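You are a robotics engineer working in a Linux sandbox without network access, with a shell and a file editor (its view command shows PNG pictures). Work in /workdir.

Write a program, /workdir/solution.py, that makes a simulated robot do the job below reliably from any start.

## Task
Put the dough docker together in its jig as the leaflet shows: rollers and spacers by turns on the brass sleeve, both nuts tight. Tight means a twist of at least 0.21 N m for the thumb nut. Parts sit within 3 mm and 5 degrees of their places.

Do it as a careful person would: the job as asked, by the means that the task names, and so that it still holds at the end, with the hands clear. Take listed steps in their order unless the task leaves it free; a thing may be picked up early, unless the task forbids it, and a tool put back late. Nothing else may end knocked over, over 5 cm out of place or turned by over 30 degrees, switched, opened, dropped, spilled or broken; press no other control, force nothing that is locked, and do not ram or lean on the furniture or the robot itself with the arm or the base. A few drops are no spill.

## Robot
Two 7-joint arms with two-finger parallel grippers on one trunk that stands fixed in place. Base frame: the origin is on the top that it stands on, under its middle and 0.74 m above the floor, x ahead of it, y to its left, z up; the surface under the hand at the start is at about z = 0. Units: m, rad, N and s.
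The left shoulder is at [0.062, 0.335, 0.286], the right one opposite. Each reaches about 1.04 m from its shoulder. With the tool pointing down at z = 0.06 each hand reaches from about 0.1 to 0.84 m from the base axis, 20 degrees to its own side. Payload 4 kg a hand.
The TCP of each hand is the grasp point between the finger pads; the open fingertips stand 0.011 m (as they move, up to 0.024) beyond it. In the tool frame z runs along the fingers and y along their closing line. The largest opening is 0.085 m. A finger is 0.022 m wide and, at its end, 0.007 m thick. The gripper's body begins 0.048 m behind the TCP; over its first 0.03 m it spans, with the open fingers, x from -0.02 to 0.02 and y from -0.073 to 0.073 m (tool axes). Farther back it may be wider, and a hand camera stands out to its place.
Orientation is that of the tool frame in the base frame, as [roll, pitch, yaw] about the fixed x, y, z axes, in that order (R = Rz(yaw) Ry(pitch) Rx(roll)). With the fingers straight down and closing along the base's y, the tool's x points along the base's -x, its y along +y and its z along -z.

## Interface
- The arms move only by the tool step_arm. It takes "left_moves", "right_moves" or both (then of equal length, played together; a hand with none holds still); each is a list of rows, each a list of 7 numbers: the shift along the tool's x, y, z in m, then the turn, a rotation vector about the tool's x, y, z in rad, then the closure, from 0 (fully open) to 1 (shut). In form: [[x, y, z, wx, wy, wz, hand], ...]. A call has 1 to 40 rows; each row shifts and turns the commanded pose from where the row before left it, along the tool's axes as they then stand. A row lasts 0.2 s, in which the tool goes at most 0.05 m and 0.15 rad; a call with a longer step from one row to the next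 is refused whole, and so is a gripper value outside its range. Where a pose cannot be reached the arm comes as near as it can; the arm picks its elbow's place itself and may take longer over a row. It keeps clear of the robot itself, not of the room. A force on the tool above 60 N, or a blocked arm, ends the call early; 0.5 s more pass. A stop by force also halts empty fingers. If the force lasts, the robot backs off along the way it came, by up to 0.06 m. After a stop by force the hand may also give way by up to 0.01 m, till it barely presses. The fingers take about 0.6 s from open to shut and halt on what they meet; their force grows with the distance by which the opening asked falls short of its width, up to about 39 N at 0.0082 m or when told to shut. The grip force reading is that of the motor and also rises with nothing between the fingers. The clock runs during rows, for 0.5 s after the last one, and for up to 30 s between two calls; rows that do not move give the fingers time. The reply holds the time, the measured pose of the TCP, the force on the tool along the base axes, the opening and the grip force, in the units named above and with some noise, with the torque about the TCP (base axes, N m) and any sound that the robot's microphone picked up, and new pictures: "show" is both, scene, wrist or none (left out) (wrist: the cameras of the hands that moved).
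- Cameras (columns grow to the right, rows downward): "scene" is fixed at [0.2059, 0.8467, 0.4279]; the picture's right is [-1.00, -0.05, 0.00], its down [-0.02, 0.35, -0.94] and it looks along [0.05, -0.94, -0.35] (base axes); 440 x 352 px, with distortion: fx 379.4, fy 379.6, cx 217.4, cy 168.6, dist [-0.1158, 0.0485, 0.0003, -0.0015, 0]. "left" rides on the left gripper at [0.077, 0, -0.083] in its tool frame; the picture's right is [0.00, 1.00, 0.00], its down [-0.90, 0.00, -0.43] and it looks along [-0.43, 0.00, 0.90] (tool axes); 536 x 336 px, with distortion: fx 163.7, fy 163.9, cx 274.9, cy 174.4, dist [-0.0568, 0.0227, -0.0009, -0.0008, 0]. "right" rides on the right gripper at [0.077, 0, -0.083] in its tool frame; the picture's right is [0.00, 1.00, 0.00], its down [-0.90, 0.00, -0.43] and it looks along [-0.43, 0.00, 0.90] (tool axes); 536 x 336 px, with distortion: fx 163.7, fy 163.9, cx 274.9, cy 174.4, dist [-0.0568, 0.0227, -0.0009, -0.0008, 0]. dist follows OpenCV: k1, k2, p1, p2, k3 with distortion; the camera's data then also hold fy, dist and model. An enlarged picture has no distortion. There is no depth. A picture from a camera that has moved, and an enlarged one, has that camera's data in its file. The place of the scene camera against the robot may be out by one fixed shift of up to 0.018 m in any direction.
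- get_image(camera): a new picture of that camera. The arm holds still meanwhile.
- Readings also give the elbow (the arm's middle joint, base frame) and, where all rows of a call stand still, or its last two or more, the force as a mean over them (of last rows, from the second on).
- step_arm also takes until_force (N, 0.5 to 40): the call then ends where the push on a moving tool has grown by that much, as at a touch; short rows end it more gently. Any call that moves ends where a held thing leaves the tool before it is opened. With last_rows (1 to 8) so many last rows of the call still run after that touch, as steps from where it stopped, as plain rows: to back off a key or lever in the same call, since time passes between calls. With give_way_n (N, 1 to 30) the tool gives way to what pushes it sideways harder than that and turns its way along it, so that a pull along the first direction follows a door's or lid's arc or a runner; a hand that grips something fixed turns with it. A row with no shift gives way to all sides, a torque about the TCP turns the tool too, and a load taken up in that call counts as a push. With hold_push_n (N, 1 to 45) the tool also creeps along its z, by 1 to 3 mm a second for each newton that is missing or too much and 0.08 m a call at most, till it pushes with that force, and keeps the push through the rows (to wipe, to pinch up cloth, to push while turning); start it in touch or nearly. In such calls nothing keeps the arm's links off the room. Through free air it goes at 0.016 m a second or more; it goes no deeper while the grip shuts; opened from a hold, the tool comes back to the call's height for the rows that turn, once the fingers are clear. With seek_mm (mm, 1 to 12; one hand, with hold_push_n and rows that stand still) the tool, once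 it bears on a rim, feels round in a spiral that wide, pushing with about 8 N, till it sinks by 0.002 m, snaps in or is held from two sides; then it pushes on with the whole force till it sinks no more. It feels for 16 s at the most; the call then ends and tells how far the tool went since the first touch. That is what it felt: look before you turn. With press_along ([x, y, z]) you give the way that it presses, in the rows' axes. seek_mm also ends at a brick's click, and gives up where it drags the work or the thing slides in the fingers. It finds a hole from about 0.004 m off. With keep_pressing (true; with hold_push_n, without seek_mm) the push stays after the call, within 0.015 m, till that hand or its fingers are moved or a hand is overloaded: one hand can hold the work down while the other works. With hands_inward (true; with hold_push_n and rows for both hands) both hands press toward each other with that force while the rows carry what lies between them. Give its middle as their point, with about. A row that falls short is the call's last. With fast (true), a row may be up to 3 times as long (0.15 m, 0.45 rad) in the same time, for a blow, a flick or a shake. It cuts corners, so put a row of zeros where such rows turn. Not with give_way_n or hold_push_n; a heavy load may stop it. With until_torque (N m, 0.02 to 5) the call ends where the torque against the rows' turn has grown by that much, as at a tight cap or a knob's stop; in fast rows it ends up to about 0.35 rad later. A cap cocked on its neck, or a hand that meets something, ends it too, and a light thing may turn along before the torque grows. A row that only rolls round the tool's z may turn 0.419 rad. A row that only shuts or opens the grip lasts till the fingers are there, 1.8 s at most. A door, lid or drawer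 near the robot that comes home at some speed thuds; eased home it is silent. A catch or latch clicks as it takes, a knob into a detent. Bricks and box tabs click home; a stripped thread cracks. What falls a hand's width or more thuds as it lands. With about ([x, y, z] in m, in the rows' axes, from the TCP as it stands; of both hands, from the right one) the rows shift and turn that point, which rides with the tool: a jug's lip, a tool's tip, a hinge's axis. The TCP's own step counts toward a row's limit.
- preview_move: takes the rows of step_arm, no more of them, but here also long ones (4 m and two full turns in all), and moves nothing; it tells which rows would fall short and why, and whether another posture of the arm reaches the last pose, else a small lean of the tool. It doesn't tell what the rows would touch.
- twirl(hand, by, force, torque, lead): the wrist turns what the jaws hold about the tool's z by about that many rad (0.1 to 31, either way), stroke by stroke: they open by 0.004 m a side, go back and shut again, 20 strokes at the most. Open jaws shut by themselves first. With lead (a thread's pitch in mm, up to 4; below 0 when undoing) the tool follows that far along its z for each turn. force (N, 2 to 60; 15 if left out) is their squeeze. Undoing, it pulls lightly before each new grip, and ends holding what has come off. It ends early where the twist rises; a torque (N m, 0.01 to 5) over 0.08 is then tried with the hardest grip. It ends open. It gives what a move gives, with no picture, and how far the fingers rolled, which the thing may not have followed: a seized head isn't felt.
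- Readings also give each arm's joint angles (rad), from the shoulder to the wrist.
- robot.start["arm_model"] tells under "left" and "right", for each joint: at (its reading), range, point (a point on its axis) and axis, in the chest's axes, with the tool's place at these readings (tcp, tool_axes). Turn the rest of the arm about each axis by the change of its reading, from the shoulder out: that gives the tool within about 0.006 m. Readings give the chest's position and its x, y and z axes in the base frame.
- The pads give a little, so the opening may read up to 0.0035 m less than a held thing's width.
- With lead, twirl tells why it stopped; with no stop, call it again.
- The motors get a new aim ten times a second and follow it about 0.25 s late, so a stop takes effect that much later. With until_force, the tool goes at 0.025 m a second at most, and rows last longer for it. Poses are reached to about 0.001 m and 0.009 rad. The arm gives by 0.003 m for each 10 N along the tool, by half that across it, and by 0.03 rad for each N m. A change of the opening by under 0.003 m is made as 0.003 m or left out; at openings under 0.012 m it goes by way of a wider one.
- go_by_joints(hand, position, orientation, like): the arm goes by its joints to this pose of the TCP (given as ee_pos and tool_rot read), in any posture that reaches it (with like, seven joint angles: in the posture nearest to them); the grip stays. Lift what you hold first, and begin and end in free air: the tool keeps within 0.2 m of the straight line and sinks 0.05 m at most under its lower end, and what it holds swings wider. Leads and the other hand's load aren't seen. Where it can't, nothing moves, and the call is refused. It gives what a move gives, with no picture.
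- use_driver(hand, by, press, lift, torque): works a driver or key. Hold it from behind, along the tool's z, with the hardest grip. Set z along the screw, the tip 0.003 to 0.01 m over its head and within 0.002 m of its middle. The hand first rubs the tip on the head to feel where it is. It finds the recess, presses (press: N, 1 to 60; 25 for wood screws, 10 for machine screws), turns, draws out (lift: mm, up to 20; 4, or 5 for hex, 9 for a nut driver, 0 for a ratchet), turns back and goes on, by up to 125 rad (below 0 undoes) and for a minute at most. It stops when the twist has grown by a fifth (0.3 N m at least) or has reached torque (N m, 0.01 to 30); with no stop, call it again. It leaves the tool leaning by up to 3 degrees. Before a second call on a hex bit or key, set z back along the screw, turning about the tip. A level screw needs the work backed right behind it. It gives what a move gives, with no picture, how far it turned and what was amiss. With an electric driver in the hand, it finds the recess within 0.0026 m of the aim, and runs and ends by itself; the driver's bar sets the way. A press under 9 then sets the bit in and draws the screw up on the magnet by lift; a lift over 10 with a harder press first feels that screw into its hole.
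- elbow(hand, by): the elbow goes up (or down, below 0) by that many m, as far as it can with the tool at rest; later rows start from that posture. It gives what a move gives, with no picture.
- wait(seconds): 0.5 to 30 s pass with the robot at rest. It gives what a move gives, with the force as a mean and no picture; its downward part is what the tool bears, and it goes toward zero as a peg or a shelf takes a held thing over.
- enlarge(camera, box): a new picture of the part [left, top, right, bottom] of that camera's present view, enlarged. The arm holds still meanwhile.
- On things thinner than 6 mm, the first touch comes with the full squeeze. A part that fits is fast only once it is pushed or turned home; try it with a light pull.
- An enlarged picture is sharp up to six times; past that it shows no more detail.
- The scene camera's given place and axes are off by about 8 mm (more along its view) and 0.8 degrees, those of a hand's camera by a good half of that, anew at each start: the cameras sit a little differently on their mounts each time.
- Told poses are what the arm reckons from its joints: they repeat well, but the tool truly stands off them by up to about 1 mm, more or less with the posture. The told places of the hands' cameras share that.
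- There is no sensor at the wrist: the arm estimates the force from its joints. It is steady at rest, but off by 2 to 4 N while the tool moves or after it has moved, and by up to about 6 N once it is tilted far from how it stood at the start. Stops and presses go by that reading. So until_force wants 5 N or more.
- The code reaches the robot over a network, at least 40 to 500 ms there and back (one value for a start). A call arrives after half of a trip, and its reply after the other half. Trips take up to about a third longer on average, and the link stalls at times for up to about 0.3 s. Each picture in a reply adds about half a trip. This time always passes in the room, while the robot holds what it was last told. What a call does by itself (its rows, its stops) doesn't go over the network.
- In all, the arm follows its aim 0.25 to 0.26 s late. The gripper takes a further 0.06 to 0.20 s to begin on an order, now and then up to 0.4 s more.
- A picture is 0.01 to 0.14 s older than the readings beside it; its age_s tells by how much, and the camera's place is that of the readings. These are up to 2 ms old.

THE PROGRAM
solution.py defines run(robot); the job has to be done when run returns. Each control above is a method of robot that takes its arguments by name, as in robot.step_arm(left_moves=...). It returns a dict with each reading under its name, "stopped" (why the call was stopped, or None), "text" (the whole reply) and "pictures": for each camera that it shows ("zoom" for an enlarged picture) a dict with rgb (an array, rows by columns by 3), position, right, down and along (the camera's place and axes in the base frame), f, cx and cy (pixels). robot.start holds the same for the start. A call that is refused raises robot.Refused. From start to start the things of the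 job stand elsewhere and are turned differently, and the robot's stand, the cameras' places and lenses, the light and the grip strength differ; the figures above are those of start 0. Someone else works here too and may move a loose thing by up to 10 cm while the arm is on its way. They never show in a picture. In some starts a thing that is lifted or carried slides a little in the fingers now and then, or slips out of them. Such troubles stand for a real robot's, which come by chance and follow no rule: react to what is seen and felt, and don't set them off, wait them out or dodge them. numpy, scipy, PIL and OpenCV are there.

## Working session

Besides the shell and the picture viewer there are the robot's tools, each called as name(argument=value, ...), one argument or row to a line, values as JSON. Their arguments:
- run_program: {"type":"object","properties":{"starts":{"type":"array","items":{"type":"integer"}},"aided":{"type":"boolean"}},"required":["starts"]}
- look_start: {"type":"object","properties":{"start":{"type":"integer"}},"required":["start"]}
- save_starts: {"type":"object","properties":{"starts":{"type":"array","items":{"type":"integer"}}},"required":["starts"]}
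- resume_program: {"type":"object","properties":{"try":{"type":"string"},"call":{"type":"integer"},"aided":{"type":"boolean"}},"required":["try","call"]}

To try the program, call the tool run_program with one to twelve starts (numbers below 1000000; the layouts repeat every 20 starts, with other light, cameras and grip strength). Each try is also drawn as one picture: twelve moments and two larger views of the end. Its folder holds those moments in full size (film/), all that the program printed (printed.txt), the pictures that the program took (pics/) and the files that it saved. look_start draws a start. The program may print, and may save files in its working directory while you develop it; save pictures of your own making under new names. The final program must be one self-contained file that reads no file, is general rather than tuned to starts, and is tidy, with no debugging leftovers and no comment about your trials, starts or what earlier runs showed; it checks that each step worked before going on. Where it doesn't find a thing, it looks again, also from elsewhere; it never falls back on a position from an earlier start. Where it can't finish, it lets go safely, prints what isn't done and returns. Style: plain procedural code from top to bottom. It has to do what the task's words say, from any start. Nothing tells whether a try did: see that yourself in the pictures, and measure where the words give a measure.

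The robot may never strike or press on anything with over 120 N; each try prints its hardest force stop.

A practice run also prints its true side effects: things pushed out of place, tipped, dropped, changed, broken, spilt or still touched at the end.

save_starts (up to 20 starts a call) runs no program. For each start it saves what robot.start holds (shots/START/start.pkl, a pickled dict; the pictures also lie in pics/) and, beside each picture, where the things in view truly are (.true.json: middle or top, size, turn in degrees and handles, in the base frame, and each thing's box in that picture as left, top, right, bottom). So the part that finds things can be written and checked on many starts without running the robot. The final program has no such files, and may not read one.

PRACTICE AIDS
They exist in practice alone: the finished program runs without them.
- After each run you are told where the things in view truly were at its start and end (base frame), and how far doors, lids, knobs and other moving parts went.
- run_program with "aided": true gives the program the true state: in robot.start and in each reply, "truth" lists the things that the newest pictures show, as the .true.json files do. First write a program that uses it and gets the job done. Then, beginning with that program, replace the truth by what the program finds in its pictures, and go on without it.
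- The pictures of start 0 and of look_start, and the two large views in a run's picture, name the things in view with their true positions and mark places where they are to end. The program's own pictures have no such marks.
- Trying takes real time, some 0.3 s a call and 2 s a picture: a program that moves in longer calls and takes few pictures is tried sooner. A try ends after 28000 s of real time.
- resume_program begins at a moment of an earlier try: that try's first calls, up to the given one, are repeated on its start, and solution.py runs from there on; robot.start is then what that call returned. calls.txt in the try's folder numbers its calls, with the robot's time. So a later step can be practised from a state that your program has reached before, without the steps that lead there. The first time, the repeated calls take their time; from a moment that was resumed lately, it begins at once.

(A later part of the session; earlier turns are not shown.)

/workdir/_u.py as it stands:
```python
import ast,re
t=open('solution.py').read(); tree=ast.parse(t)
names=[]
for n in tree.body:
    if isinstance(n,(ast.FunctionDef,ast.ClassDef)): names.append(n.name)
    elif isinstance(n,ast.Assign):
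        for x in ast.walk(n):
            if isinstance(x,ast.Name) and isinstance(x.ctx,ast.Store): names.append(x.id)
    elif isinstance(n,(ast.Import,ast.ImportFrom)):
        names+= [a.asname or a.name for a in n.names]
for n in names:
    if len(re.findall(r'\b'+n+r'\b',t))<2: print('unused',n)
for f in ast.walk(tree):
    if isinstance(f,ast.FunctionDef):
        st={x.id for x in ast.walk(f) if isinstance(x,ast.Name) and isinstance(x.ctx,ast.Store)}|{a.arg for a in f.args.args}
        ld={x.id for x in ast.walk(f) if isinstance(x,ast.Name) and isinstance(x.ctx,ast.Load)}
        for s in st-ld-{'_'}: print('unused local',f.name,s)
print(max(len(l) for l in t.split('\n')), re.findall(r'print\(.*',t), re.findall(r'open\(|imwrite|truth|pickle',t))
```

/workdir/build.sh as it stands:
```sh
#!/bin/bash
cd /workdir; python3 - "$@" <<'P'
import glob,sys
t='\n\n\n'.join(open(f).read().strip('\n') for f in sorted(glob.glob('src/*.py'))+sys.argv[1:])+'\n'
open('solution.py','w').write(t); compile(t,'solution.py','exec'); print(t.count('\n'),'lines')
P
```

```bash
cd /workdir && ./build.sh; for d in runs/053*; do echo $d; grep "TURN\|TRUE\|pinched\|!\|SLIP" $d/log.txt | sed 's/np.float64//g; s/np.//g; s/[()]//g' | cut -c1-100 | awk '/TRUE/{print; next}{printf "%s ", $0}' | sed 's/  */ /g'; tail -2 $d/printed.txt; done
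```

```text
1750 lines
runs/053_start215
206 TRUE [1.9]
208 TURNING 'right', 1.01, 'lean', 40, 'camup', False_, [450.1, -37.3, 37.4] 0 223 pinched 0.0561 18.5 [-0.1, 0.0, 2.1] [450.1, -37.5, 37.6] 236 TRUE [-0.1]
237 TURNING 'right', 0.98, 'lean', 40, 'camup', False_, [449.7, -38.1, 37.4] 0 251 pinched 0.0561 18.4 [-1.1, -0.7, 1.2] [449.7, -37.8, 37.5] 264 TRUE [-0.1]
265 TURNING 'right', 0.95, 'lean', 40, 'camup', False_, [449.9, -37.6, 37.4] 0 279 pinched 0.0561 18.4 [-3.6, -0.6, 1.8] [450.5, -37.7, 37.1] 292 TRUE [-0.1]
293 TURNING 'right', 0.91, 'lean', 40, 'camup', False_, [450.4, -36.7, 37.4] 0 307 pinched 0.0561 17.6 [-0.7, -1.2, 0.8] [450.2, -37.0, 37.1] 319 TRUE [-0.1]
413 TRUE [0.9]
414 TURNING 'right', 0.98, 'lean', 40, 'camup', False_, [453.1, -34.5, 57.4] 0 429 pinched 0.0561 18.2 [-1.2, 0.9, 2.3] [453.0, -34.8, 57.9] 440 TRUE [-0.1]
442 TURNING 'right', 0.88, 'lean', 40, 'camup', False_, [452.4, -34.8, 57.4] 0 451 pinched 0.0561 17.7 [0.9, 0.6, 2.7] [452.7, -35.1, 57.7] 458 TRUE [-0.1]
runs/053_start217
229 TRUE [-2.0]
230 TURNING 'left', 1.09, 'lean', 40, 'camup', False_, [262.8, 48.9, 37.4] 0 244 pinched 0.0559 20.8 [-0.2, -3.8, 0.4] [262.5, 49.0, 37.2] 256 TRUE [0.0]
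258 TURNING 'left', 1.0, 'lean', 40, 'camup', False_, [261.7, 49.4, 37.4] 0 271 pinched 0.0559 17.5 [-0.9, -0.6, -0.3] [261.3, 48.9, 37.4] 284 TRUE [1.0]
285 TURNING 'left', 0.98, 'lean', 40, 'camup', False_, [262.1, 49.2, 37.4] 0 299 pinched 0.0559 19.9 [-0.1, -1.4, 1.6] [261.7, 49.1, 37.5] 311 TRUE [0.0]
312 TURNING 'left', 0.94, 'lean', 40, 'camup', False_, [263.1, 48.7, 37.4] 0 326 pinched 0.0559 20.7 [0.8, -1.3, -0.6] [262.6, 48.5, 37.9] 338 TRUE [0.0]
432 TRUE [-2.0]
434 TURNING 'left', 1.13, 'lean', 40, 'camup', False_, [255.7, 43.6, 57.4] 0 448 pinched 0.0559 20.7 [-2.0, 1.3, -1.9] [256.0, 43.6, 57.9] 460 TRUE [-2.0]
462 TURNING 'left', 0.92, 'lean', 40, 'camup', False_, [255.9, 42.8, 57.4] 0 475 pinched 0.0559 16.9 [0.5, -1.1, -1.0] [255.9, 43.1, 57.4] 486 TRUE [-1.0]
runs/053_start245
237 TRUE [1.3]
239 TURNING 'left', 0.99, 'lean', 40, 'camup', False_, [312.3, -1.3, 37.4] 0 254 pinched 0.056 20.8 [1.6, 2.0, 1.3] [311.7, -1.5, 37.2] 266 TRUE [0.3]
267 TURNING 'left', 0.99, 'lean', 40, 'camup', False_, [311.4, -0.9, 37.4] 0 281 pinched 0.056 20.2 [0.4, -0.6, 0.9] [311.2, -0.8, 37.6] 293 TRUE [0.3]
295 TURNING 'left', 0.97, 'lean', 40, 'camup', False_, [312.0, -1.1, 37.4] 0 308 pinched 0.056 20.0 [0.1, 2.3, 1.6] [311.9, -1.3, 37.1] 321 TRUE [0.3]
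322 TURNING 'left', 0.92, 'lean', 40, 'camup', False_, [312.8, -1.6, 37.4] 0 336 pinched 0.056 20.4 [-0.4, 1.9, 2.7] [312.2, -1.7, 38.0] 348 TRUE [0.3]
440 TURNING 'right', 0.9, 'lean', 40, 'camup', False_, [315.5, -7.4, 57.4] 0 453 pinched 0.056 20.6 [-0.6, 0.7, 1.8] [315.4, -7.3, 57.9] 460 TRUE [-0.0]
462 TURNING 'right', 0.9, 'lean', 40, 'camup', False_, [315.6, -7.0, 57.4] 0 474 pinched 0.056 19.6 [-0.5, 0.5, 1.0] [315.5, -7.1, 57.7] 485 TRUE [-0.0]
487 TURNING 'right', 0.91, 'lean', 40, 'camup', False_, [315.8, -6.2, 57.4] 0 500 pinched 0.056 20.3 [0.4, 0.8, 1.3] [315.6, -6.1, 57.5] 511 TRUE [-0.0]
```

```bash
cd /workdir && ./build.sh && python3 _u.py && rm -rf src_054 && cp -r src src_054 && cp solution.py solution_054.py; tail -5 solution.py
```

```text
1750 lines
unused run
133 ['print(f"The {step.kind} slipped out of the fingers; looking for it.")', 'print(f"Stopped: {trouble}. Not done: {\', \'.join(step.kind for step in steps)}.")'] []
        print(f"Stopped: {trouble}. Not done: {', '.join(step.kind for step in steps)}.")
    for hand in HANDS:
        if hand in S.held:
            set_down(hand)
        rise(hand)
```

run_program(
  starts=[265,262,269,270,271,272,273,275,277,278,260,263],
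)

```text
start 265: the program ran to its end; ended at 1299 s after 581 calls; force stops 0; side effects: rc topper tipped; rc topper was pushed out of place; rc ring0 was pushed out of place; rc ring6 was pushed out of place; picture: runs/054_start265/film.png
truly, at the start (base frame, m): brass sleeve middle [0.406, -0.265, 0.054], turned -91.0 degrees; wooden grip middle [0.143, -0.418, 0.013], turned 96.0 degrees; pin roller middle [0.204, 0.258, 0.005], turned 168.0 degrees; pin roller middle [0.106, 0.073, 0.005], turned -69.0 degrees; pin roller middle [0.399, 0.329, 0.005], turned -149.0 degrees; pin roller middle [0.446, -0.001, 0.005], turned -60.0 degrees; pin roller middle [0.325, 0.19, 0.005], turned -46.0 degrees; green spacer middle [0.355, 0.07, 0.005], turned -149.0 degrees; green spacer middle [0.218, 0.13, 0.005], turned -128.0 degrees; green spacer middle [0.127, -0.07, 0.005], turned 113.0 degrees; green spacer middle [0.191, -0.047, 0.005], turned -139.0 degrees; side plate middle [0.326, -0.309, 0.021], turned -91.0 degrees; thumb nut middle [0.154, -0.2, 0.007], turned -63.0 degrees; thumb nut middle [0.216, -0.326, 0.015], turned -101.0 degrees; docker leaflet middle [0.619, 0.168, 0.133], turned -89.0 degrees; docker frame middle [0.31, -0.06, 0.069], turned -90.0 degrees
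truly, at the end (base frame, m): brass sleeve middle [0.31, -0.006, 0.063], turned -75.0 degrees; wooden grip middle [0.311, -0.115, 0.063], turned 113.0 degrees; pin roller middle [0.309, -0.005, 0.081], turned 137.0 degrees; pin roller middle [0.309, -0.005, 0.042], turned -43.0 degrees; pin roller middle [0.309, -0.005, 0.101], turned -178.0 degrees; pin roller middle [0.309, -0.005, 0.022], turned -56.0 degrees; pin roller middle [0.309, -0.005, 0.062], turned -88.0 degrees; green spacer middle [0.309, -0.005, 0.052], turned -158.0 degrees; green spacer middle [0.309, -0.005, 0.091], turned -131.0 degrees; side plate middle [0.31, -0.06, 0.111], turned -89.0 degrees; thumb nut middle [0.31, -0.005, 0.121], turned -83.0 degrees; thumb nut middle [0.31, -0.115, 0.121], turned -114.0 degrees; docker frame middle [0.31, -0.06, 0.069], turned -90.0 degrees; chocolate figure seven middle [0.185, -0.771, 0.037], turned -90.0 degrees; chocolate star topper middle [0.222, -0.707, 0.021], turned -23.0 degrees; blue parts board middle [0.326, -0.309, 0.015], turned -91.0 degrees

start 262: the program ran to its end; ended at 1310 s after 583 calls; force stops 0; side effects: none; picture: runs/054_start262/film.png
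truly, at the start (base frame, m): brass sleeve middle [0.453, -0.248, 0.054], turned -88.0 degrees; wooden grip middle [0.206, -0.198, 0.046], turned 123.0 degrees; pin roller middle [0.251, 0.271, 0.005], turned 111.0 degrees; pin roller middle [0.223, 0.081, 0.005], turned 26.0 degrees; pin roller middle [0.292, 0.178, 0.005], turned -111.0 degrees; pin roller middle [0.379, 0.107, 0.005], turned 85.0 degrees; pin roller middle [0.47, 0.169, 0.005], turned -18.0 degrees; green spacer middle [0.243, 0.007, 0.005], turned 89.0 degrees; green spacer middle [0.225, -0.14, 0.005], turned -18.0 degrees; green spacer middle [0.2, -0.085, 0.005], turned 131.0 degrees; green spacer middle [0.274, -0.089, 0.005], turned -126.0 degrees; side plate middle [0.375, -0.296, 0.021], turned -88.0 degrees; thumb nut middle [0.313, -0.202, 0.015], turned 138.0 degrees; thumb nut middle [0.149, -0.246, 0.007], turned -47.0 degrees; docker leaflet middle [0.64, 0.226, 0.133], turned -90.0 degrees; blue parts board middle [0.375, -0.296, 0.015], turned -88.0 degrees
truly, at the end (base frame, m): brass sleeve middle [0.361, -0.005, 0.063], turned -67.0 degrees; wooden grip middle [0.36, -0.115, 0.063], turned 124.0 degrees; pin roller middle [0.361, -0.005, 0.101], turned 90.0 degrees; pin roller middle [0.36, -0.005, 0.042], turned 44.0 degrees; pin roller middle [0.36, -0.004, 0.062], turned -180.0 degrees; pin roller middle [0.36, -0.005, 0.022], turned 61.0 degrees; pin roller middle [0.36, -0.005, 0.081], turned -75.0 degrees; green spacer middle [0.36, -0.004, 0.052], turned 99.0 degrees; green spacer middle [0.361, -0.005, 0.071], turned 7.0 degrees; green spacer middle [0.36, -0.005, 0.091], turned 149.0 degrees; green spacer middle [0.36, -0.005, 0.032], turned -113.0 degrees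; side plate middle [0.361, -0.06, 0.111], turned -91.0 degrees; thumb nut middle [0.361, -0.005, 0.121], turned 145.0 degrees; thumb nut middle [0.36, -0.115, 0.121], turned -44.0 degrees; docker frame middle [0.36, -0.06, 0.069], turned -91.0 degrees; chocolate figure seven middle [0.235, -0.77, 0.037], turned -90.0 degrees

start 269: the program ran to its end; ended at 1478 s after 582 calls; force stops 0; side effects: none; picture: runs/054_start269/film.png
truly, at the start (base frame, m): brass sleeve middle [0.484, -0.363, 0.054], turned -93.0 degrees; wooden grip middle [0.489, -0.237, 0.046], turned 69.0 degrees; pin roller middle [0.121, 0.087, 0.005], turned -178.0 degrees; pin roller middle [0.21, 0.05, 0.005], turned -78.0 degrees; pin roller middle [0.38, 0.216, 0.005], turned -24.0 degrees; pin roller middle [0.373, 0.016, 0.005], turned -174.0 degrees; pin roller middle [0.471, 0.065, 0.005], turned 32.0 degrees; green spacer middle [0.166, -0.174, 0.005], turned -97.0 degrees; green spacer middle [0.256, -0.099, 0.005], turned -58.0 degrees; green spacer middle [0.2, -0.25, 0.005], turned -29.0 degrees; green spacer middle [0.267, -0.227, 0.005], turned -118.0 degrees; side plate middle [0.401, -0.403, 0.021], turned -93.0 degrees; thumb nut middle [0.203, -0.406, 0.007], turned -59.0 degrees; thumb nut middle [0.131, -0.393, 0.007], turned 70.0 degrees; docker leaflet middle [0.672, -0.025, 0.133], turned -91.0 degrees; blue parts board middle [0.401, -0.403, 0.015], turned -93.0 degrees
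truly, at the end (base frame, m): brass sleeve middle [0.36, -0.105, 0.063], turned -46.0 degrees; wooden grip middle [0.361, -0.215, 0.063], turned 70.0 degrees; pin roller middle [0.359, -0.104, 0.081], turned 166.0 degrees; pin roller middle [0.359, -0.104, 0.062], turned -90.0 degrees; pin roller middle [0.359, -0.104, 0.101], turned -59.0 degrees; pin roller middle [0.359, -0.105, 0.022], turned 178.0 degrees; pin roller middle [0.359, -0.104, 0.042], turned -16.0 degrees; green spacer middle [0.359, -0.104, 0.091], turned -83.0 degrees; green spacer middle [0.359, -0.104, 0.052], turned -62.0 degrees; green spacer middle [0.359, -0.104, 0.071], turned -5.0 degrees; green spacer middle [0.359, -0.104, 0.032], turned -118.0 degrees; side plate middle [0.36, -0.16, 0.111], turned -90.0 degrees; thumb nut middle [0.359, -0.105, 0.121], turned -49.0 degrees; thumb nut middle [0.36, -0.215, 0.121], turned 27.0 degrees; docker frame middle [0.36, -0.16, 0.069], turned -90.0 degrees; blue parts board middle [0.401, -0.403, 0.015], turned -93.0 degrees
The grip slipped out of the fingers; looking for it.

start 270: the program ran to its end; ended at 1453 s after 612 calls; force stops 0; side effects: none; picture: runs/054_start270/film.png
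truly, at the start (base frame, m): brass sleeve middle [0.4, -0.25, 0.054], turned -90.0 degrees; wooden grip middle [0.601, -0.169, 0.046], turned -69.0 degrees; pin roller middle [0.183, 0.219, 0.005], turned 78.0 degrees; pin roller middle [0.22, 0.125, 0.005], turned 15.0 degrees; pin roller middle [0.306, 0.295, 0.005], turned -103.0 degrees; pin roller middle [0.419, 0.115, 0.005], turned -5.0 degrees; pin roller middle [0.328, 0.179, 0.005], turned 113.0 degrees; green spacer middle [0.198, -0.005, 0.005], turned 62.0 degrees; green spacer middle [0.126, 0.028, 0.005], turned 158.0 degrees; green spacer middle [0.216, -0.12, 0.005], turned -31.0 degrees; side plate middle [0.32, -0.295, 0.021], turned -90.0 degrees; thumb nut middle [0.231, -0.189, 0.012], turned -60.0 degrees; thumb nut middle [0.164, -0.238, 0.007], turned 46.0 degrees; docker leaflet middle [0.612, 0.169, 0.133], turned -89.0 degrees; docker frame middle [0.31, -0.06, 0.069], turned -90.0 degrees; blue parts board middle [0.32, -0.295, 0.015], turned -90.0 degrees
truly, at the end (base frame, m): brass sleeve middle [0.31, -0.005, 0.063], turned -78.0 degrees; wooden grip middle [0.309, -0.115, 0.063], turned -47.0 degrees; pin roller middle [0.311, -0.005, 0.081], turned 44.0 degrees; pin roller middle [0.31, -0.006, 0.042], turned -74.0 degrees; pin roller middle [0.311, -0.006, 0.101], turned 149.0 degrees; pin roller middle [0.31, -0.006, 0.022], turned -31.0 degrees; pin roller middle [0.31, -0.006, 0.062], turned 89.0 degrees; green spacer middle [0.311, -0.005, 0.052], turned 83.0 degrees; green spacer middle [0.31, -0.005, 0.071], turned 175.0 degrees; green spacer middle [0.31, -0.005, 0.091], turned 171.0 degrees; green spacer middle [0.31, -0.006, 0.032], turned -28.0 degrees; side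 plate middle [0.309, -0.061, 0.111], turned -91.0 degrees; thumb nut middle [0.311, -0.006, 0.121], turned -88.0 degrees; thumb nut middle [0.31, -0.116, 0.121], turned 72.0 degrees; docker frame middle [0.31, -0.061, 0.069], turned -90.0 degrees; blue parts board middle [0.32, -0.295, 0.015], turned -90.0 degrees

start 271: the program ran to its end; ended at 1141 s after 541 calls; force stops 0; side effects: none; picture: runs/054_start271/film.png
truly, at the start (base frame, m): brass sleeve middle [0.393, -0.246, 0.054], turned -86.0 degrees; wooden grip middle [0.418, 0.025, 0.046], turned 83.0 degrees; pin roller middle [0.075, 0.118, 0.005], turned 54.0 degrees; pin roller middle [0.218, 0.084, 0.005], turned 106.0 degrees; pin roller middle [0.209, 0.223, 0.005], turned 41.0 degrees; pin roller middle [0.355, 0.085, 0.005], turned -92.0 degrees; pin roller middle [0.429, 0.175, 0.005], turned 139.0 degrees; green spacer middle [0.185, 0.014, 0.005], turned -128.0 degrees; green spacer middle [0.221, -0.065, 0.005], turned 168.0 degrees; green spacer middle [0.153, -0.079, 0.005], turned -17.0 degrees; green spacer middle [0.157, -0.133, 0.005], turned 23.0 degrees; side plate middle [0.316, -0.296, 0.021], turned -86.0 degrees; thumb nut middle [0.206, -0.266, 0.015], turned 174.0 degrees; thumb nut middle [0.256, -0.361, 0.015], turned -120.0 degrees; docker leaflet middle [0.611, 0.161, 0.133], turned -92.0 degrees; blue parts board middle [0.316, -0.296, 0.015], turned -86.0 degrees
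truly, at the end (base frame, m): brass sleeve middle [0.311, -0.005, 0.063], turned -69.0 degrees; wooden grip middle [0.31, -0.115, 0.063], turned 80.0 degrees; pin roller middle [0.31, -0.005, 0.081], turned 14.0 degrees; pin roller middle [0.311, -0.005, 0.042], turned 105.0 degrees; pin roller middle [0.311, -0.004, 0.101], turned 29.0 degrees; pin roller middle [0.31, -0.005, 0.022], turned -120.0 degrees; pin roller middle [0.311, -0.005, 0.062], turned 89.0 degrees; green spacer middle [0.31, -0.004, 0.052], turned -137.0 degrees; green spacer middle [0.31, -0.005, 0.032], turned 160.0 degrees; green spacer middle [0.311, -0.004, 0.071], turned 0.0 degrees; green spacer middle [0.31, -0.005, 0.091], turned 8.0 degrees; side plate middle [0.31, -0.059, 0.111], turned -91.0 degrees; thumb nut middle [0.311, -0.005, 0.121], turned 174.0 degrees; thumb nut middle [0.309, -0.115, 0.121], turned -133.0 degrees; docker frame middle [0.31, -0.06, 0.069], turned -91.0 degrees; blue parts board middle [0.316, -0.296, 0.015], turned -86.0 degrees

start 272: the program ran to its end; ended at 1241 s after 575 calls; force stops 0; side effects: none; picture: runs/054_start272/film.png
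truly, at the start (base frame, m): brass sleeve middle [0.398, -0.318, 0.054], turned -91.0 degrees; wooden grip middle [0.204, -0.446, 0.054], turned 159.0 degrees; pin roller middle [0.228, 0.266, 0.005], turned -169.0 degrees; pin roller middle [0.15, 0.149, 0.005], turned -65.0 degrees; pin roller middle [0.259, 0.069, 0.005], turned 8.0 degrees; pin roller middle [0.455, -0.006, 0.005], turned 91.0 degrees; pin roller middle [0.413, 0.122, 0.005], turned -93.0 degrees; green spacer middle [0.148, -0.011, 0.005], turned -78.0 degrees; green spacer middle [0.225, -0.1, 0.005], turned 45.0 degrees; green spacer middle [0.15, -0.134, 0.005], turned 50.0 degrees; green spacer middle [0.156, -0.186, 0.005], turned -87.0 degrees; side plate middle [0.318, -0.362, 0.021], turned -91.0 degrees; thumb nut middle [0.246, -0.231, 0.007], turned -98.0 degrees; thumb nut middle [0.269, -0.425, 0.015], turned 175.0 degrees; docker leaflet middle [0.624, 0.11, 0.133], turned -90.0 degrees; ring cake leaflet middle [0.623, -0.62, 0.133], turned -90.0 degrees
truly, at the end (base frame, m): brass sleeve middle [0.31, -0.055, 0.063], turned -78.0 degrees; wooden grip middle [0.309, -0.165, 0.063], turned -142.0 degrees; pin roller middle [0.31, -0.055, 0.101], turned 149.0 degrees; pin roller middle [0.31, -0.055, 0.081], turned -106.0 degrees; pin roller middle [0.31, -0.056, 0.042], turned 15.0 degrees; pin roller middle [0.31, -0.055, 0.022], turned 91.0 degrees; pin roller middle [0.31, -0.056, 0.062], turned -120.0 degrees; green spacer middle [0.31, -0.055, 0.071], turned -54.0 degrees; green spacer middle [0.31, -0.055, 0.032], turned 65.0 degrees; green spacer middle [0.31, -0.055, 0.091], turned -70.0 degrees; green spacer middle [0.31, -0.055, 0.052], turned -60.0 degrees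; side plate middle [0.31, -0.11, 0.111], turned -91.0 degrees; thumb nut middle [0.311, -0.055, 0.121], turned -106.0 degrees; thumb nut middle [0.309, -0.165, 0.121], turned 155.0 degrees; docker frame middle [0.31, -0.11, 0.069], turned -91.0 degrees; chocolate star topper middle [0.215, -0.725, 0.039], turned -90.0 degrees

start 273: the program ran to its end; ended at 1322 s after 576 calls; force stops 0; side effects: none; picture: runs/054_start273/film.png
truly, at the start (base frame, m): brass sleeve middle [0.45, -0.3, 0.054], turned -90.0 degrees; wooden grip middle [0.25, -0.497, 0.027], turned 179.0 degrees; pin roller middle [0.196, 0.173, 0.005], turned 106.0 degrees; pin roller middle [0.119, -0.026, 0.005], turned -95.0 degrees; pin roller middle [0.405, 0.264, 0.005], turned 140.0 degrees; pin roller middle [0.328, 0.076, 0.005], turned -77.0 degrees; pin roller middle [0.458, 0.069, 0.005], turned -47.0 degrees; green spacer middle [0.189, 0.022, 0.005], turned 67.0 degrees; green spacer middle [0.216, -0.064, 0.005], turned 160.0 degrees; green spacer middle [0.275, -0.041, 0.005], turned -56.0 degrees; green spacer middle [0.143, -0.222, 0.005], turned -144.0 degrees; side plate middle [0.37, -0.345, 0.021], turned -90.0 degrees; thumb nut middle [0.25, -0.185, 0.007], turned -131.0 degrees; thumb nut middle [0.311, -0.4, 0.015], turned 87.0 degrees; docker leaflet middle [0.648, 0.036, 0.133], turned -88.0 degrees; blue parts board middle [0.37, -0.345, 0.015], turned -90.0 degrees
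truly, at the end (base frame, m): brass sleeve middle [0.359, -0.054, 0.063], turned -70.0 degrees; wooden grip middle [0.361, -0.165, 0.063], turned 15.0 degrees; pin roller middle [0.359, -0.055, 0.081], turned 76.0 degrees; pin roller middle [0.359, -0.054, 0.062], turned -59.0 degrees; pin roller middle [0.359, -0.054, 0.101], turned 92.0 degrees; pin roller middle [0.359, -0.054, 0.022], turned -87.0 degrees; pin roller middle [0.359, -0.054, 0.042], turned -43.0 degrees; green spacer middle [0.359, -0.054, 0.071], turned 78.0 degrees; green spacer middle [0.359, -0.054, 0.052], turned -180.0 degrees; green spacer middle [0.359, -0.054, 0.032], turned -30.0 degrees; side plate middle [0.36, -0.109, 0.111], turned -89.0 degrees; thumb nut middle [0.36, -0.055, 0.121], turned 158.0 degrees; thumb nut middle [0.36, -0.165, 0.121], turned 150.0 degrees; docker frame middle [0.36, -0.11, 0.069], turned -90.0 degrees; blue parts board middle [0.37, -0.345, 0.015], turned -90.0 degrees; docker leaflet middle [0.648, 0.036, 0.133], turned -88.0 degrees
The nut slipped out of the fingers; looking for it.

start 275: the program ran to its end; ended at 626 s after 424 calls; force stops 0; side effects: none; picture: runs/054_start275/film.png
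truly, at the start (base frame, m): brass sleeve middle [0.711, 0.092, 0.054], turned -8.0 degrees; wooden grip middle [0.758, 0.055, 0.054], turned 132.0 degrees; pin roller middle [0.179, -0.097, 0.005], turned 100.0 degrees; pin roller middle [0.325, -0.109, 0.005], turned -57.0 degrees; pin roller middle [0.165, 0.073, 0.005], turned 79.0 degrees; pin roller middle [0.329, 0.004, 0.005], turned -23.0 degrees; pin roller middle [0.275, 0.1, 0.005], turned 66.0 degrees; green spacer middle [0.399, -0.216, 0.005], turned -154.0 degrees; green spacer middle [0.572, -0.234, 0.005], turned -111.0 degrees; green spacer middle [0.458, -0.116, 0.005], turned -5.0 degrees; green spacer middle [0.566, -0.138, 0.005], turned -40.0 degrees; side plate middle [0.744, 0.006, 0.021], turned -8.0 degrees; thumb nut middle [0.657, -0.098, 0.015], turned 116.0 degrees; thumb nut middle [0.793, -0.213, 0.007], turned 9.0 degrees; docker leaflet middle [0.412, 0.265, 0.133], turned 1.0 degrees; docker frame middle [0.51, -0.04, 0.069], turned 0.0 degrees
truly, at the end (base frame, m): brass sleeve middle [0.455, -0.04, 0.063], turned -45.0 degrees; wooden grip middle [0.758, 0.055, 0.054], turned 132.0 degrees; pin roller middle [0.455, -0.04, 0.081], turned 135.0 degrees; pin roller middle [0.455, -0.04, 0.042], turned -46.0 degrees; pin roller middle [0.455, -0.04, 0.101], turned 150.0 degrees; pin roller middle [0.456, -0.041, 0.022], turned 0.0 degrees; pin roller middle [0.455, -0.04, 0.062], turned 90.0 degrees; green spacer middle [0.455, -0.04, 0.091], turned -138.0 degrees; green spacer middle [0.454, -0.04, 0.071], turned -110.0 degrees; green spacer middle [0.455, -0.04, 0.032], turned 12.0 degrees; green spacer middle [0.456, -0.04, 0.052], turned -46.0 degrees; side plate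 middle [0.744, 0.006, 0.021], turned -8.0 degrees; thumb nut middle [0.657, -0.098, 0.015], turned 116.0 degrees; thumb nut middle [0.793, -0.213, 0.007], turned 9.0 degrees; docker leaflet middle [0.412, 0.265, 0.133], turned 1.0 degrees; blue parts board middle [0.744, 0.006, 0.015], turned -8.0 degrees
Stopped: no loose grip that can be taken is to be seen. Not done: grip, plate, nut, nut.

start 277: the program ran to its end; ended at 1320 s after 588 calls; force stops 0; side effects: none; picture: runs/054_start277/film.png
truly, at the start (base frame, m): brass sleeve middle [0.342, -0.202, 0.054], turned -87.0 degrees; wooden grip middle [0.177, -0.094, 0.046], turned -99.0 degrees; pin roller middle [0.228, 0.245, 0.005], turned -56.0 degrees; pin roller middle [0.066, 0.187, 0.005], turned -31.0 degrees; pin roller middle [0.205, 0.364, 0.005], turned -130.0 degrees; pin roller middle [0.225, 0.13, 0.005], turned 72.0 degrees; pin roller middle [0.384, 0.157, 0.005], turned -42.0 degrees; green spacer middle [0.138, 0.067, 0.005], turned -83.0 degrees; green spacer middle [0.188, 0.0, 0.005], turned 88.0 degrees; green spacer middle [0.088, 0.059, 0.005], turned 42.0 degrees; green spacer middle [0.107, -0.071, 0.005], turned 169.0 degrees; side plate middle [0.265, -0.252, 0.021], turned -87.0 degrees; thumb nut middle [0.172, -0.302, 0.015], turned 9.0 degrees; docker leaflet middle [0.544, 0.21, 0.133], turned -89.0 degrees; almond ring middle [0.395, -0.442, 0.011], turned -90.0 degrees; ring cake leaflet middle [0.573, -0.52, 0.133], turned -90.0 degrees
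truly, at the end (base frame, m): brass sleeve middle [0.261, 0.045, 0.063], turned -67.0 degrees; wooden grip middle [0.259, -0.065, 0.063], turned -100.0 degrees; pin roller middle [0.261, 0.046, 0.062], turned -59.0 degrees; pin roller middle [0.261, 0.046, 0.101], turned -149.0 degrees; pin roller middle [0.26, 0.046, 0.022], turned -3.0 degrees; pin roller middle [0.261, 0.046, 0.042], turned -135.0 degrees; green spacer middle [0.26, 0.046, 0.032], turned 90.0 degrees; side plate middle [0.26, -0.01, 0.111], turned -91.0 degrees; thumb nut middle [0.259, -0.064, 0.121], turned -23.0 degrees; docker frame middle [0.26, -0.01, 0.069], turned -91.0 degrees; blue parts board middle [0.264, -0.252, 0.015], turned -87.0 degrees; chocolate figure seven middle [0.135, -0.72, 0.037], turned -90.0 degrees; chocolate star topper middle [0.165, -0.625, 0.039], turned -90.0 degrees; chocolate figure two middle [0.135, -0.78, 0.037], turned -90.0 degrees; chocolate figure two middle [0.135, -0.84, 0.037], turned -90.0 degrees; almond ring middle [0.365, -0.59, 0.011], turned -90.0 degrees

start 278: the program ran to its end; ended at 1291 s after 554 calls; force stops 0; side effects: none; picture: runs/054_start278/film.png
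truly, at the start (base frame, m): brass sleeve middle [0.462, -0.301, 0.054], turned -89.0 degrees; wooden grip middle [0.472, -0.044, 0.046], turned 168.0 degrees; pin roller middle [0.207, 0.25, 0.005], turned 46.0 degrees; pin roller middle [0.252, 0.045, 0.005], turned -162.0 degrees; pin roller middle [0.339, 0.259, 0.005], turned 79.0 degrees; pin roller middle [0.375, 0.032, 0.005], turned 176.0 degrees; pin roller middle [0.358, 0.127, 0.005], turned -157.0 degrees; green spacer middle [0.214, -0.026, 0.005], turned -138.0 degrees; green spacer middle [0.163, -0.146, 0.005], turned -156.0 degrees; green spacer middle [0.269, -0.138, 0.005], turned -162.0 degrees; green spacer middle [0.156, -0.209, 0.005], turned -115.0 degrees; side plate middle [0.383, -0.347, 0.021], turned -89.0 degrees; thumb nut middle [0.295, -0.428, 0.015], turned -28.0 degrees; blue parts board middle [0.383, -0.347, 0.015], turned -89.0 degrees; docker leaflet middle [0.637, 0.043, 0.133], turned -87.0 degrees; almond ring middle [0.495, -0.542, 0.011], turned -90.0 degrees
truly, at the end (base frame, m): brass sleeve middle [0.359, -0.055, 0.063], turned -76.0 degrees; wooden grip middle [0.361, -0.165, 0.063], turned 165.0 degrees; pin roller middle [0.358, -0.054, 0.101], turned 1.0 degrees; pin roller middle [0.359, -0.054, 0.042], turned -162.0 degrees; pin roller middle [0.359, -0.054, 0.081], turned -14.0 degrees; pin roller middle [0.358, -0.055, 0.022], turned 149.0 degrees; pin roller middle [0.359, -0.054, 0.062], turned -179.0 degrees; green spacer middle [0.358, -0.054, 0.052], turned -108.0 degrees; green spacer middle [0.358, -0.054, 0.071], turned -123.0 degrees; green spacer middle [0.359, -0.054, 0.032], turned -150.0 degrees; green spacer middle [0.358, -0.054,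 0.091], turned -82.0 degrees; side plate middle [0.36, -0.109, 0.111], turned -89.0 degrees; thumb nut middle [0.361, -0.165, 0.121], turned 40.0 degrees; thumb nut middle [0.359, -0.055, 0.121], turned 19.0 degrees; docker frame middle [0.36, -0.11, 0.069], turned -89.0 degrees; chocolate star topper middle [0.265, -0.725, 0.039], turned -90.0 degrees

start 260: the program ran to its end; ended at 1196 s after 539 calls; force stops 0; side effects: none; picture: runs/054_start260/film.png
truly, at the start (base frame, m): brass sleeve middle [0.407, -0.312, 0.054], turned -96.0 degrees; wooden grip middle [0.488, -0.227, 0.046], turned 138.0 degrees; pin roller middle [0.129, 0.238, 0.005], turned -47.0 degrees; pin roller middle [0.172, 0.091, 0.005], turned -35.0 degrees; pin roller middle [0.27, 0.159, 0.005], turned -155.0 degrees; pin roller middle [0.318, 0.065, 0.005], turned 177.0 degrees; pin roller middle [0.363, 0.171, 0.005], turned 142.0 degrees; green spacer middle [0.221, -0.053, 0.005], turned 51.0 degrees; green spacer middle [0.062, -0.094, 0.005], turned 161.0 degrees; green spacer middle [0.162, -0.067, 0.005], turned 113.0 degrees; green spacer middle [0.204, -0.188, 0.005], turned -131.0 degrees; side plate middle [0.323, -0.349, 0.021], turned -96.0 degrees; thumb nut middle [0.084, -0.176, 0.007], turned -98.0 degrees; thumb nut middle [0.235, -0.316, 0.015], turned -161.0 degrees; docker leaflet middle [0.546, 0.205, 0.133], turned -98.0 degrees; blue parts board middle [0.323, -0.349, 0.015], turned -96.0 degrees
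truly, at the end (base frame, m): brass sleeve middle [0.31, -0.056, 0.063], turned -92.0 degrees; wooden grip middle [0.31, -0.165, 0.063], turned 155.0 degrees; pin roller middle [0.31, -0.055, 0.101], turned -91.0 degrees; pin roller middle [0.31, -0.056, 0.042], turned -14.0 degrees; pin roller middle [0.31, -0.055, 0.062], turned 120.0 degrees; pin roller middle [0.31, -0.055, 0.022], turned -178.0 degrees; pin roller middle [0.31, -0.055, 0.081], turned 135.0 degrees; green spacer middle [0.31, -0.055, 0.032], turned 60.0 degrees; green spacer middle [0.31, -0.056, 0.052], turned -103.0 degrees; side plate middle [0.31, -0.111, 0.111], turned -90.0 degrees; thumb nut middle [0.309, -0.165, 0.121], turned -87.0 degrees; thumb nut middle [0.311, -0.055, 0.121], turned -169.0 degrees; docker frame middle [0.31, -0.11, 0.069], turned -91.0 degrees; chocolate star topper middle [0.215, -0.725, 0.039], turned -90.0 degrees; blue parts board middle [0.323, -0.349, 0.015], turned -96.0 degrees; chocolate figure seven middle [0.185, -0.82, 0.037], turned -90.0 degrees

start 263: the program ran to its end; ended at 1481 s after 642 calls; force stops 0; side effects: none; picture: runs/054_start263/film.png
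truly, at the start (base frame, m): brass sleeve middle [0.422, -0.259, 0.054], turned -91.0 degrees; wooden grip middle [0.27, -0.325, 0.054], turned -137.0 degrees; pin roller middle [0.155, 0.249, 0.005], turned 65.0 degrees; pin roller middle [0.103, 0.097, 0.005], turned -93.0 degrees; pin roller middle [0.348, 0.259, 0.005], turned -27.0 degrees; pin roller middle [0.433, -0.003, 0.005], turned 178.0 degrees; pin roller middle [0.392, 0.142, 0.005], turned -176.0 degrees; green spacer middle [0.258, 0.077, 0.005], turned -149.0 degrees; green spacer middle [0.199, 0.079, 0.005], turned 138.0 degrees; green spacer middle [0.175, 0.001, 0.005], turned -5.0 degrees; green spacer middle [0.178, -0.171, 0.005], turned -153.0 degrees; side plate middle [0.341, -0.302, 0.021], turned -91.0 degrees; thumb nut middle [0.256, -0.218, 0.015], turned 37.0 degrees; thumb nut middle [0.128, -0.261, 0.007], turned 87.0 degrees; docker leaflet middle [0.6, 0.258, 0.133], turned -87.0 degrees; blue parts board middle [0.341, -0.302, 0.015], turned -91.0 degrees
truly, at the end (base frame, m): brass sleeve middle [0.311, -0.005, 0.063], turned -24.0 degrees; wooden grip middle [0.31, -0.115, 0.063], turned -103.0 degrees; pin roller middle [0.31, -0.006, 0.101], turned 30.0 degrees; pin roller middle [0.311, -0.006, 0.081], turned -45.0 degrees; pin roller middle [0.31, -0.006, 0.022], turned 179.0 degrees; pin roller middle [0.311, -0.005, 0.042], turned -164.0 degrees; side plate middle [0.311, -0.06, 0.111], turned -91.0 degrees; thumb nut middle [0.311, -0.005, 0.121], turned 113.0 degrees; thumb nut middle [0.31, -0.115, 0.121], turned 38.0 degrees; docker frame middle [0.31, -0.06, 0.069], turned -91.0 degrees; blue parts board middle [0.341, -0.302, 0.015], turned -91.0 degrees
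The sleeve slipped out of the fingers; looking for it.
The nut slipped out of the fingers; looking for it.
```

```bash
cd /workdir; for d in runs/054_start*; do echo "== $d: $(cat $d/printed.txt | tr '\n' ' ' | head -c 400)"; done
```

```text
== runs/054_start260: 
== runs/054_start262: 
== runs/054_start263: The sleeve slipped out of the fingers; looking for it. The nut slipped out of the fingers; looking for it. 
== runs/054_start265: 
== runs/054_start269: The grip slipped out of the fingers; looking for it. 
== runs/054_start270: 
== runs/054_start271: 
== runs/054_start272: 
== runs/054_start273: The nut slipped out of the fingers; looking for it. 
== runs/054_start275: Stopped: no loose grip that can be taken is to be seen. Not done: grip, plate, nut, nut. 
== runs/054_start277: 
== runs/054_start278: 
```

```bash
cd /workdir; awk '$2>520' runs/054_start275/calls.txt | awk '{printf "%s:%d:%s ", $1,$2,substr($4,1,2)}'; echo; ls runs/054_start275/pics | grep png | sort -n | tail -32 | tr '\n' ' '; echo; ls runs/054_start265/film
```

```text
381:520:st 382:520:en 383:522:go 384:525:go 385:525:en 386:533:go 387:536:go 388:536:en 389:539:go 390:539:en 391:544:go 392:548:go 393:548:en 394:552:go 395:552:en 396:557:go 397:561:go 398:565:go 399:570:go 400:575:go 401:575:en 402:577:go 403:577:en 404:580:go 405:580:en 406:584:go 407:584:en 408:590:go 409:595:go 410:595:en 411:599:go 412:599:en 413:607:go 414:611:go 415:611:en 416:611:en 417:614:go 418:614:en 419:622:go 420:626:go 421:626:en 
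346_zoom.png 353_zoom.png 356_zoom.png 362_zoom.png 365_zoom.png 367_zoom.png 377_zoom.png 378_zoom.png 386_zoom.png 390_zoom.png 394_zoom.png 396_zoom.png 407_zoom.png 408_zoom.png 415_zoom.png 418_zoom.png 423_zoom.png 426_zoom.png 429_zoom.png 431_zoom.png 435_zoom.png 437_zoom.png 446_zoom.png 449_zoom.png 451_zoom.png 453_zoom.png 456_zoom.png 458_zoom.png 462_zoom.png 463_zoom.png 465_zoom.png 468_zoom.png 
00_0s.png
01_41s.png
02_93s.png
03_124s.png
04_195s.png
05_275s.png
06_383s.png
07_524s.png
08_727s.png
09_908s.png
10_1074s.png
11_1299s.png
```

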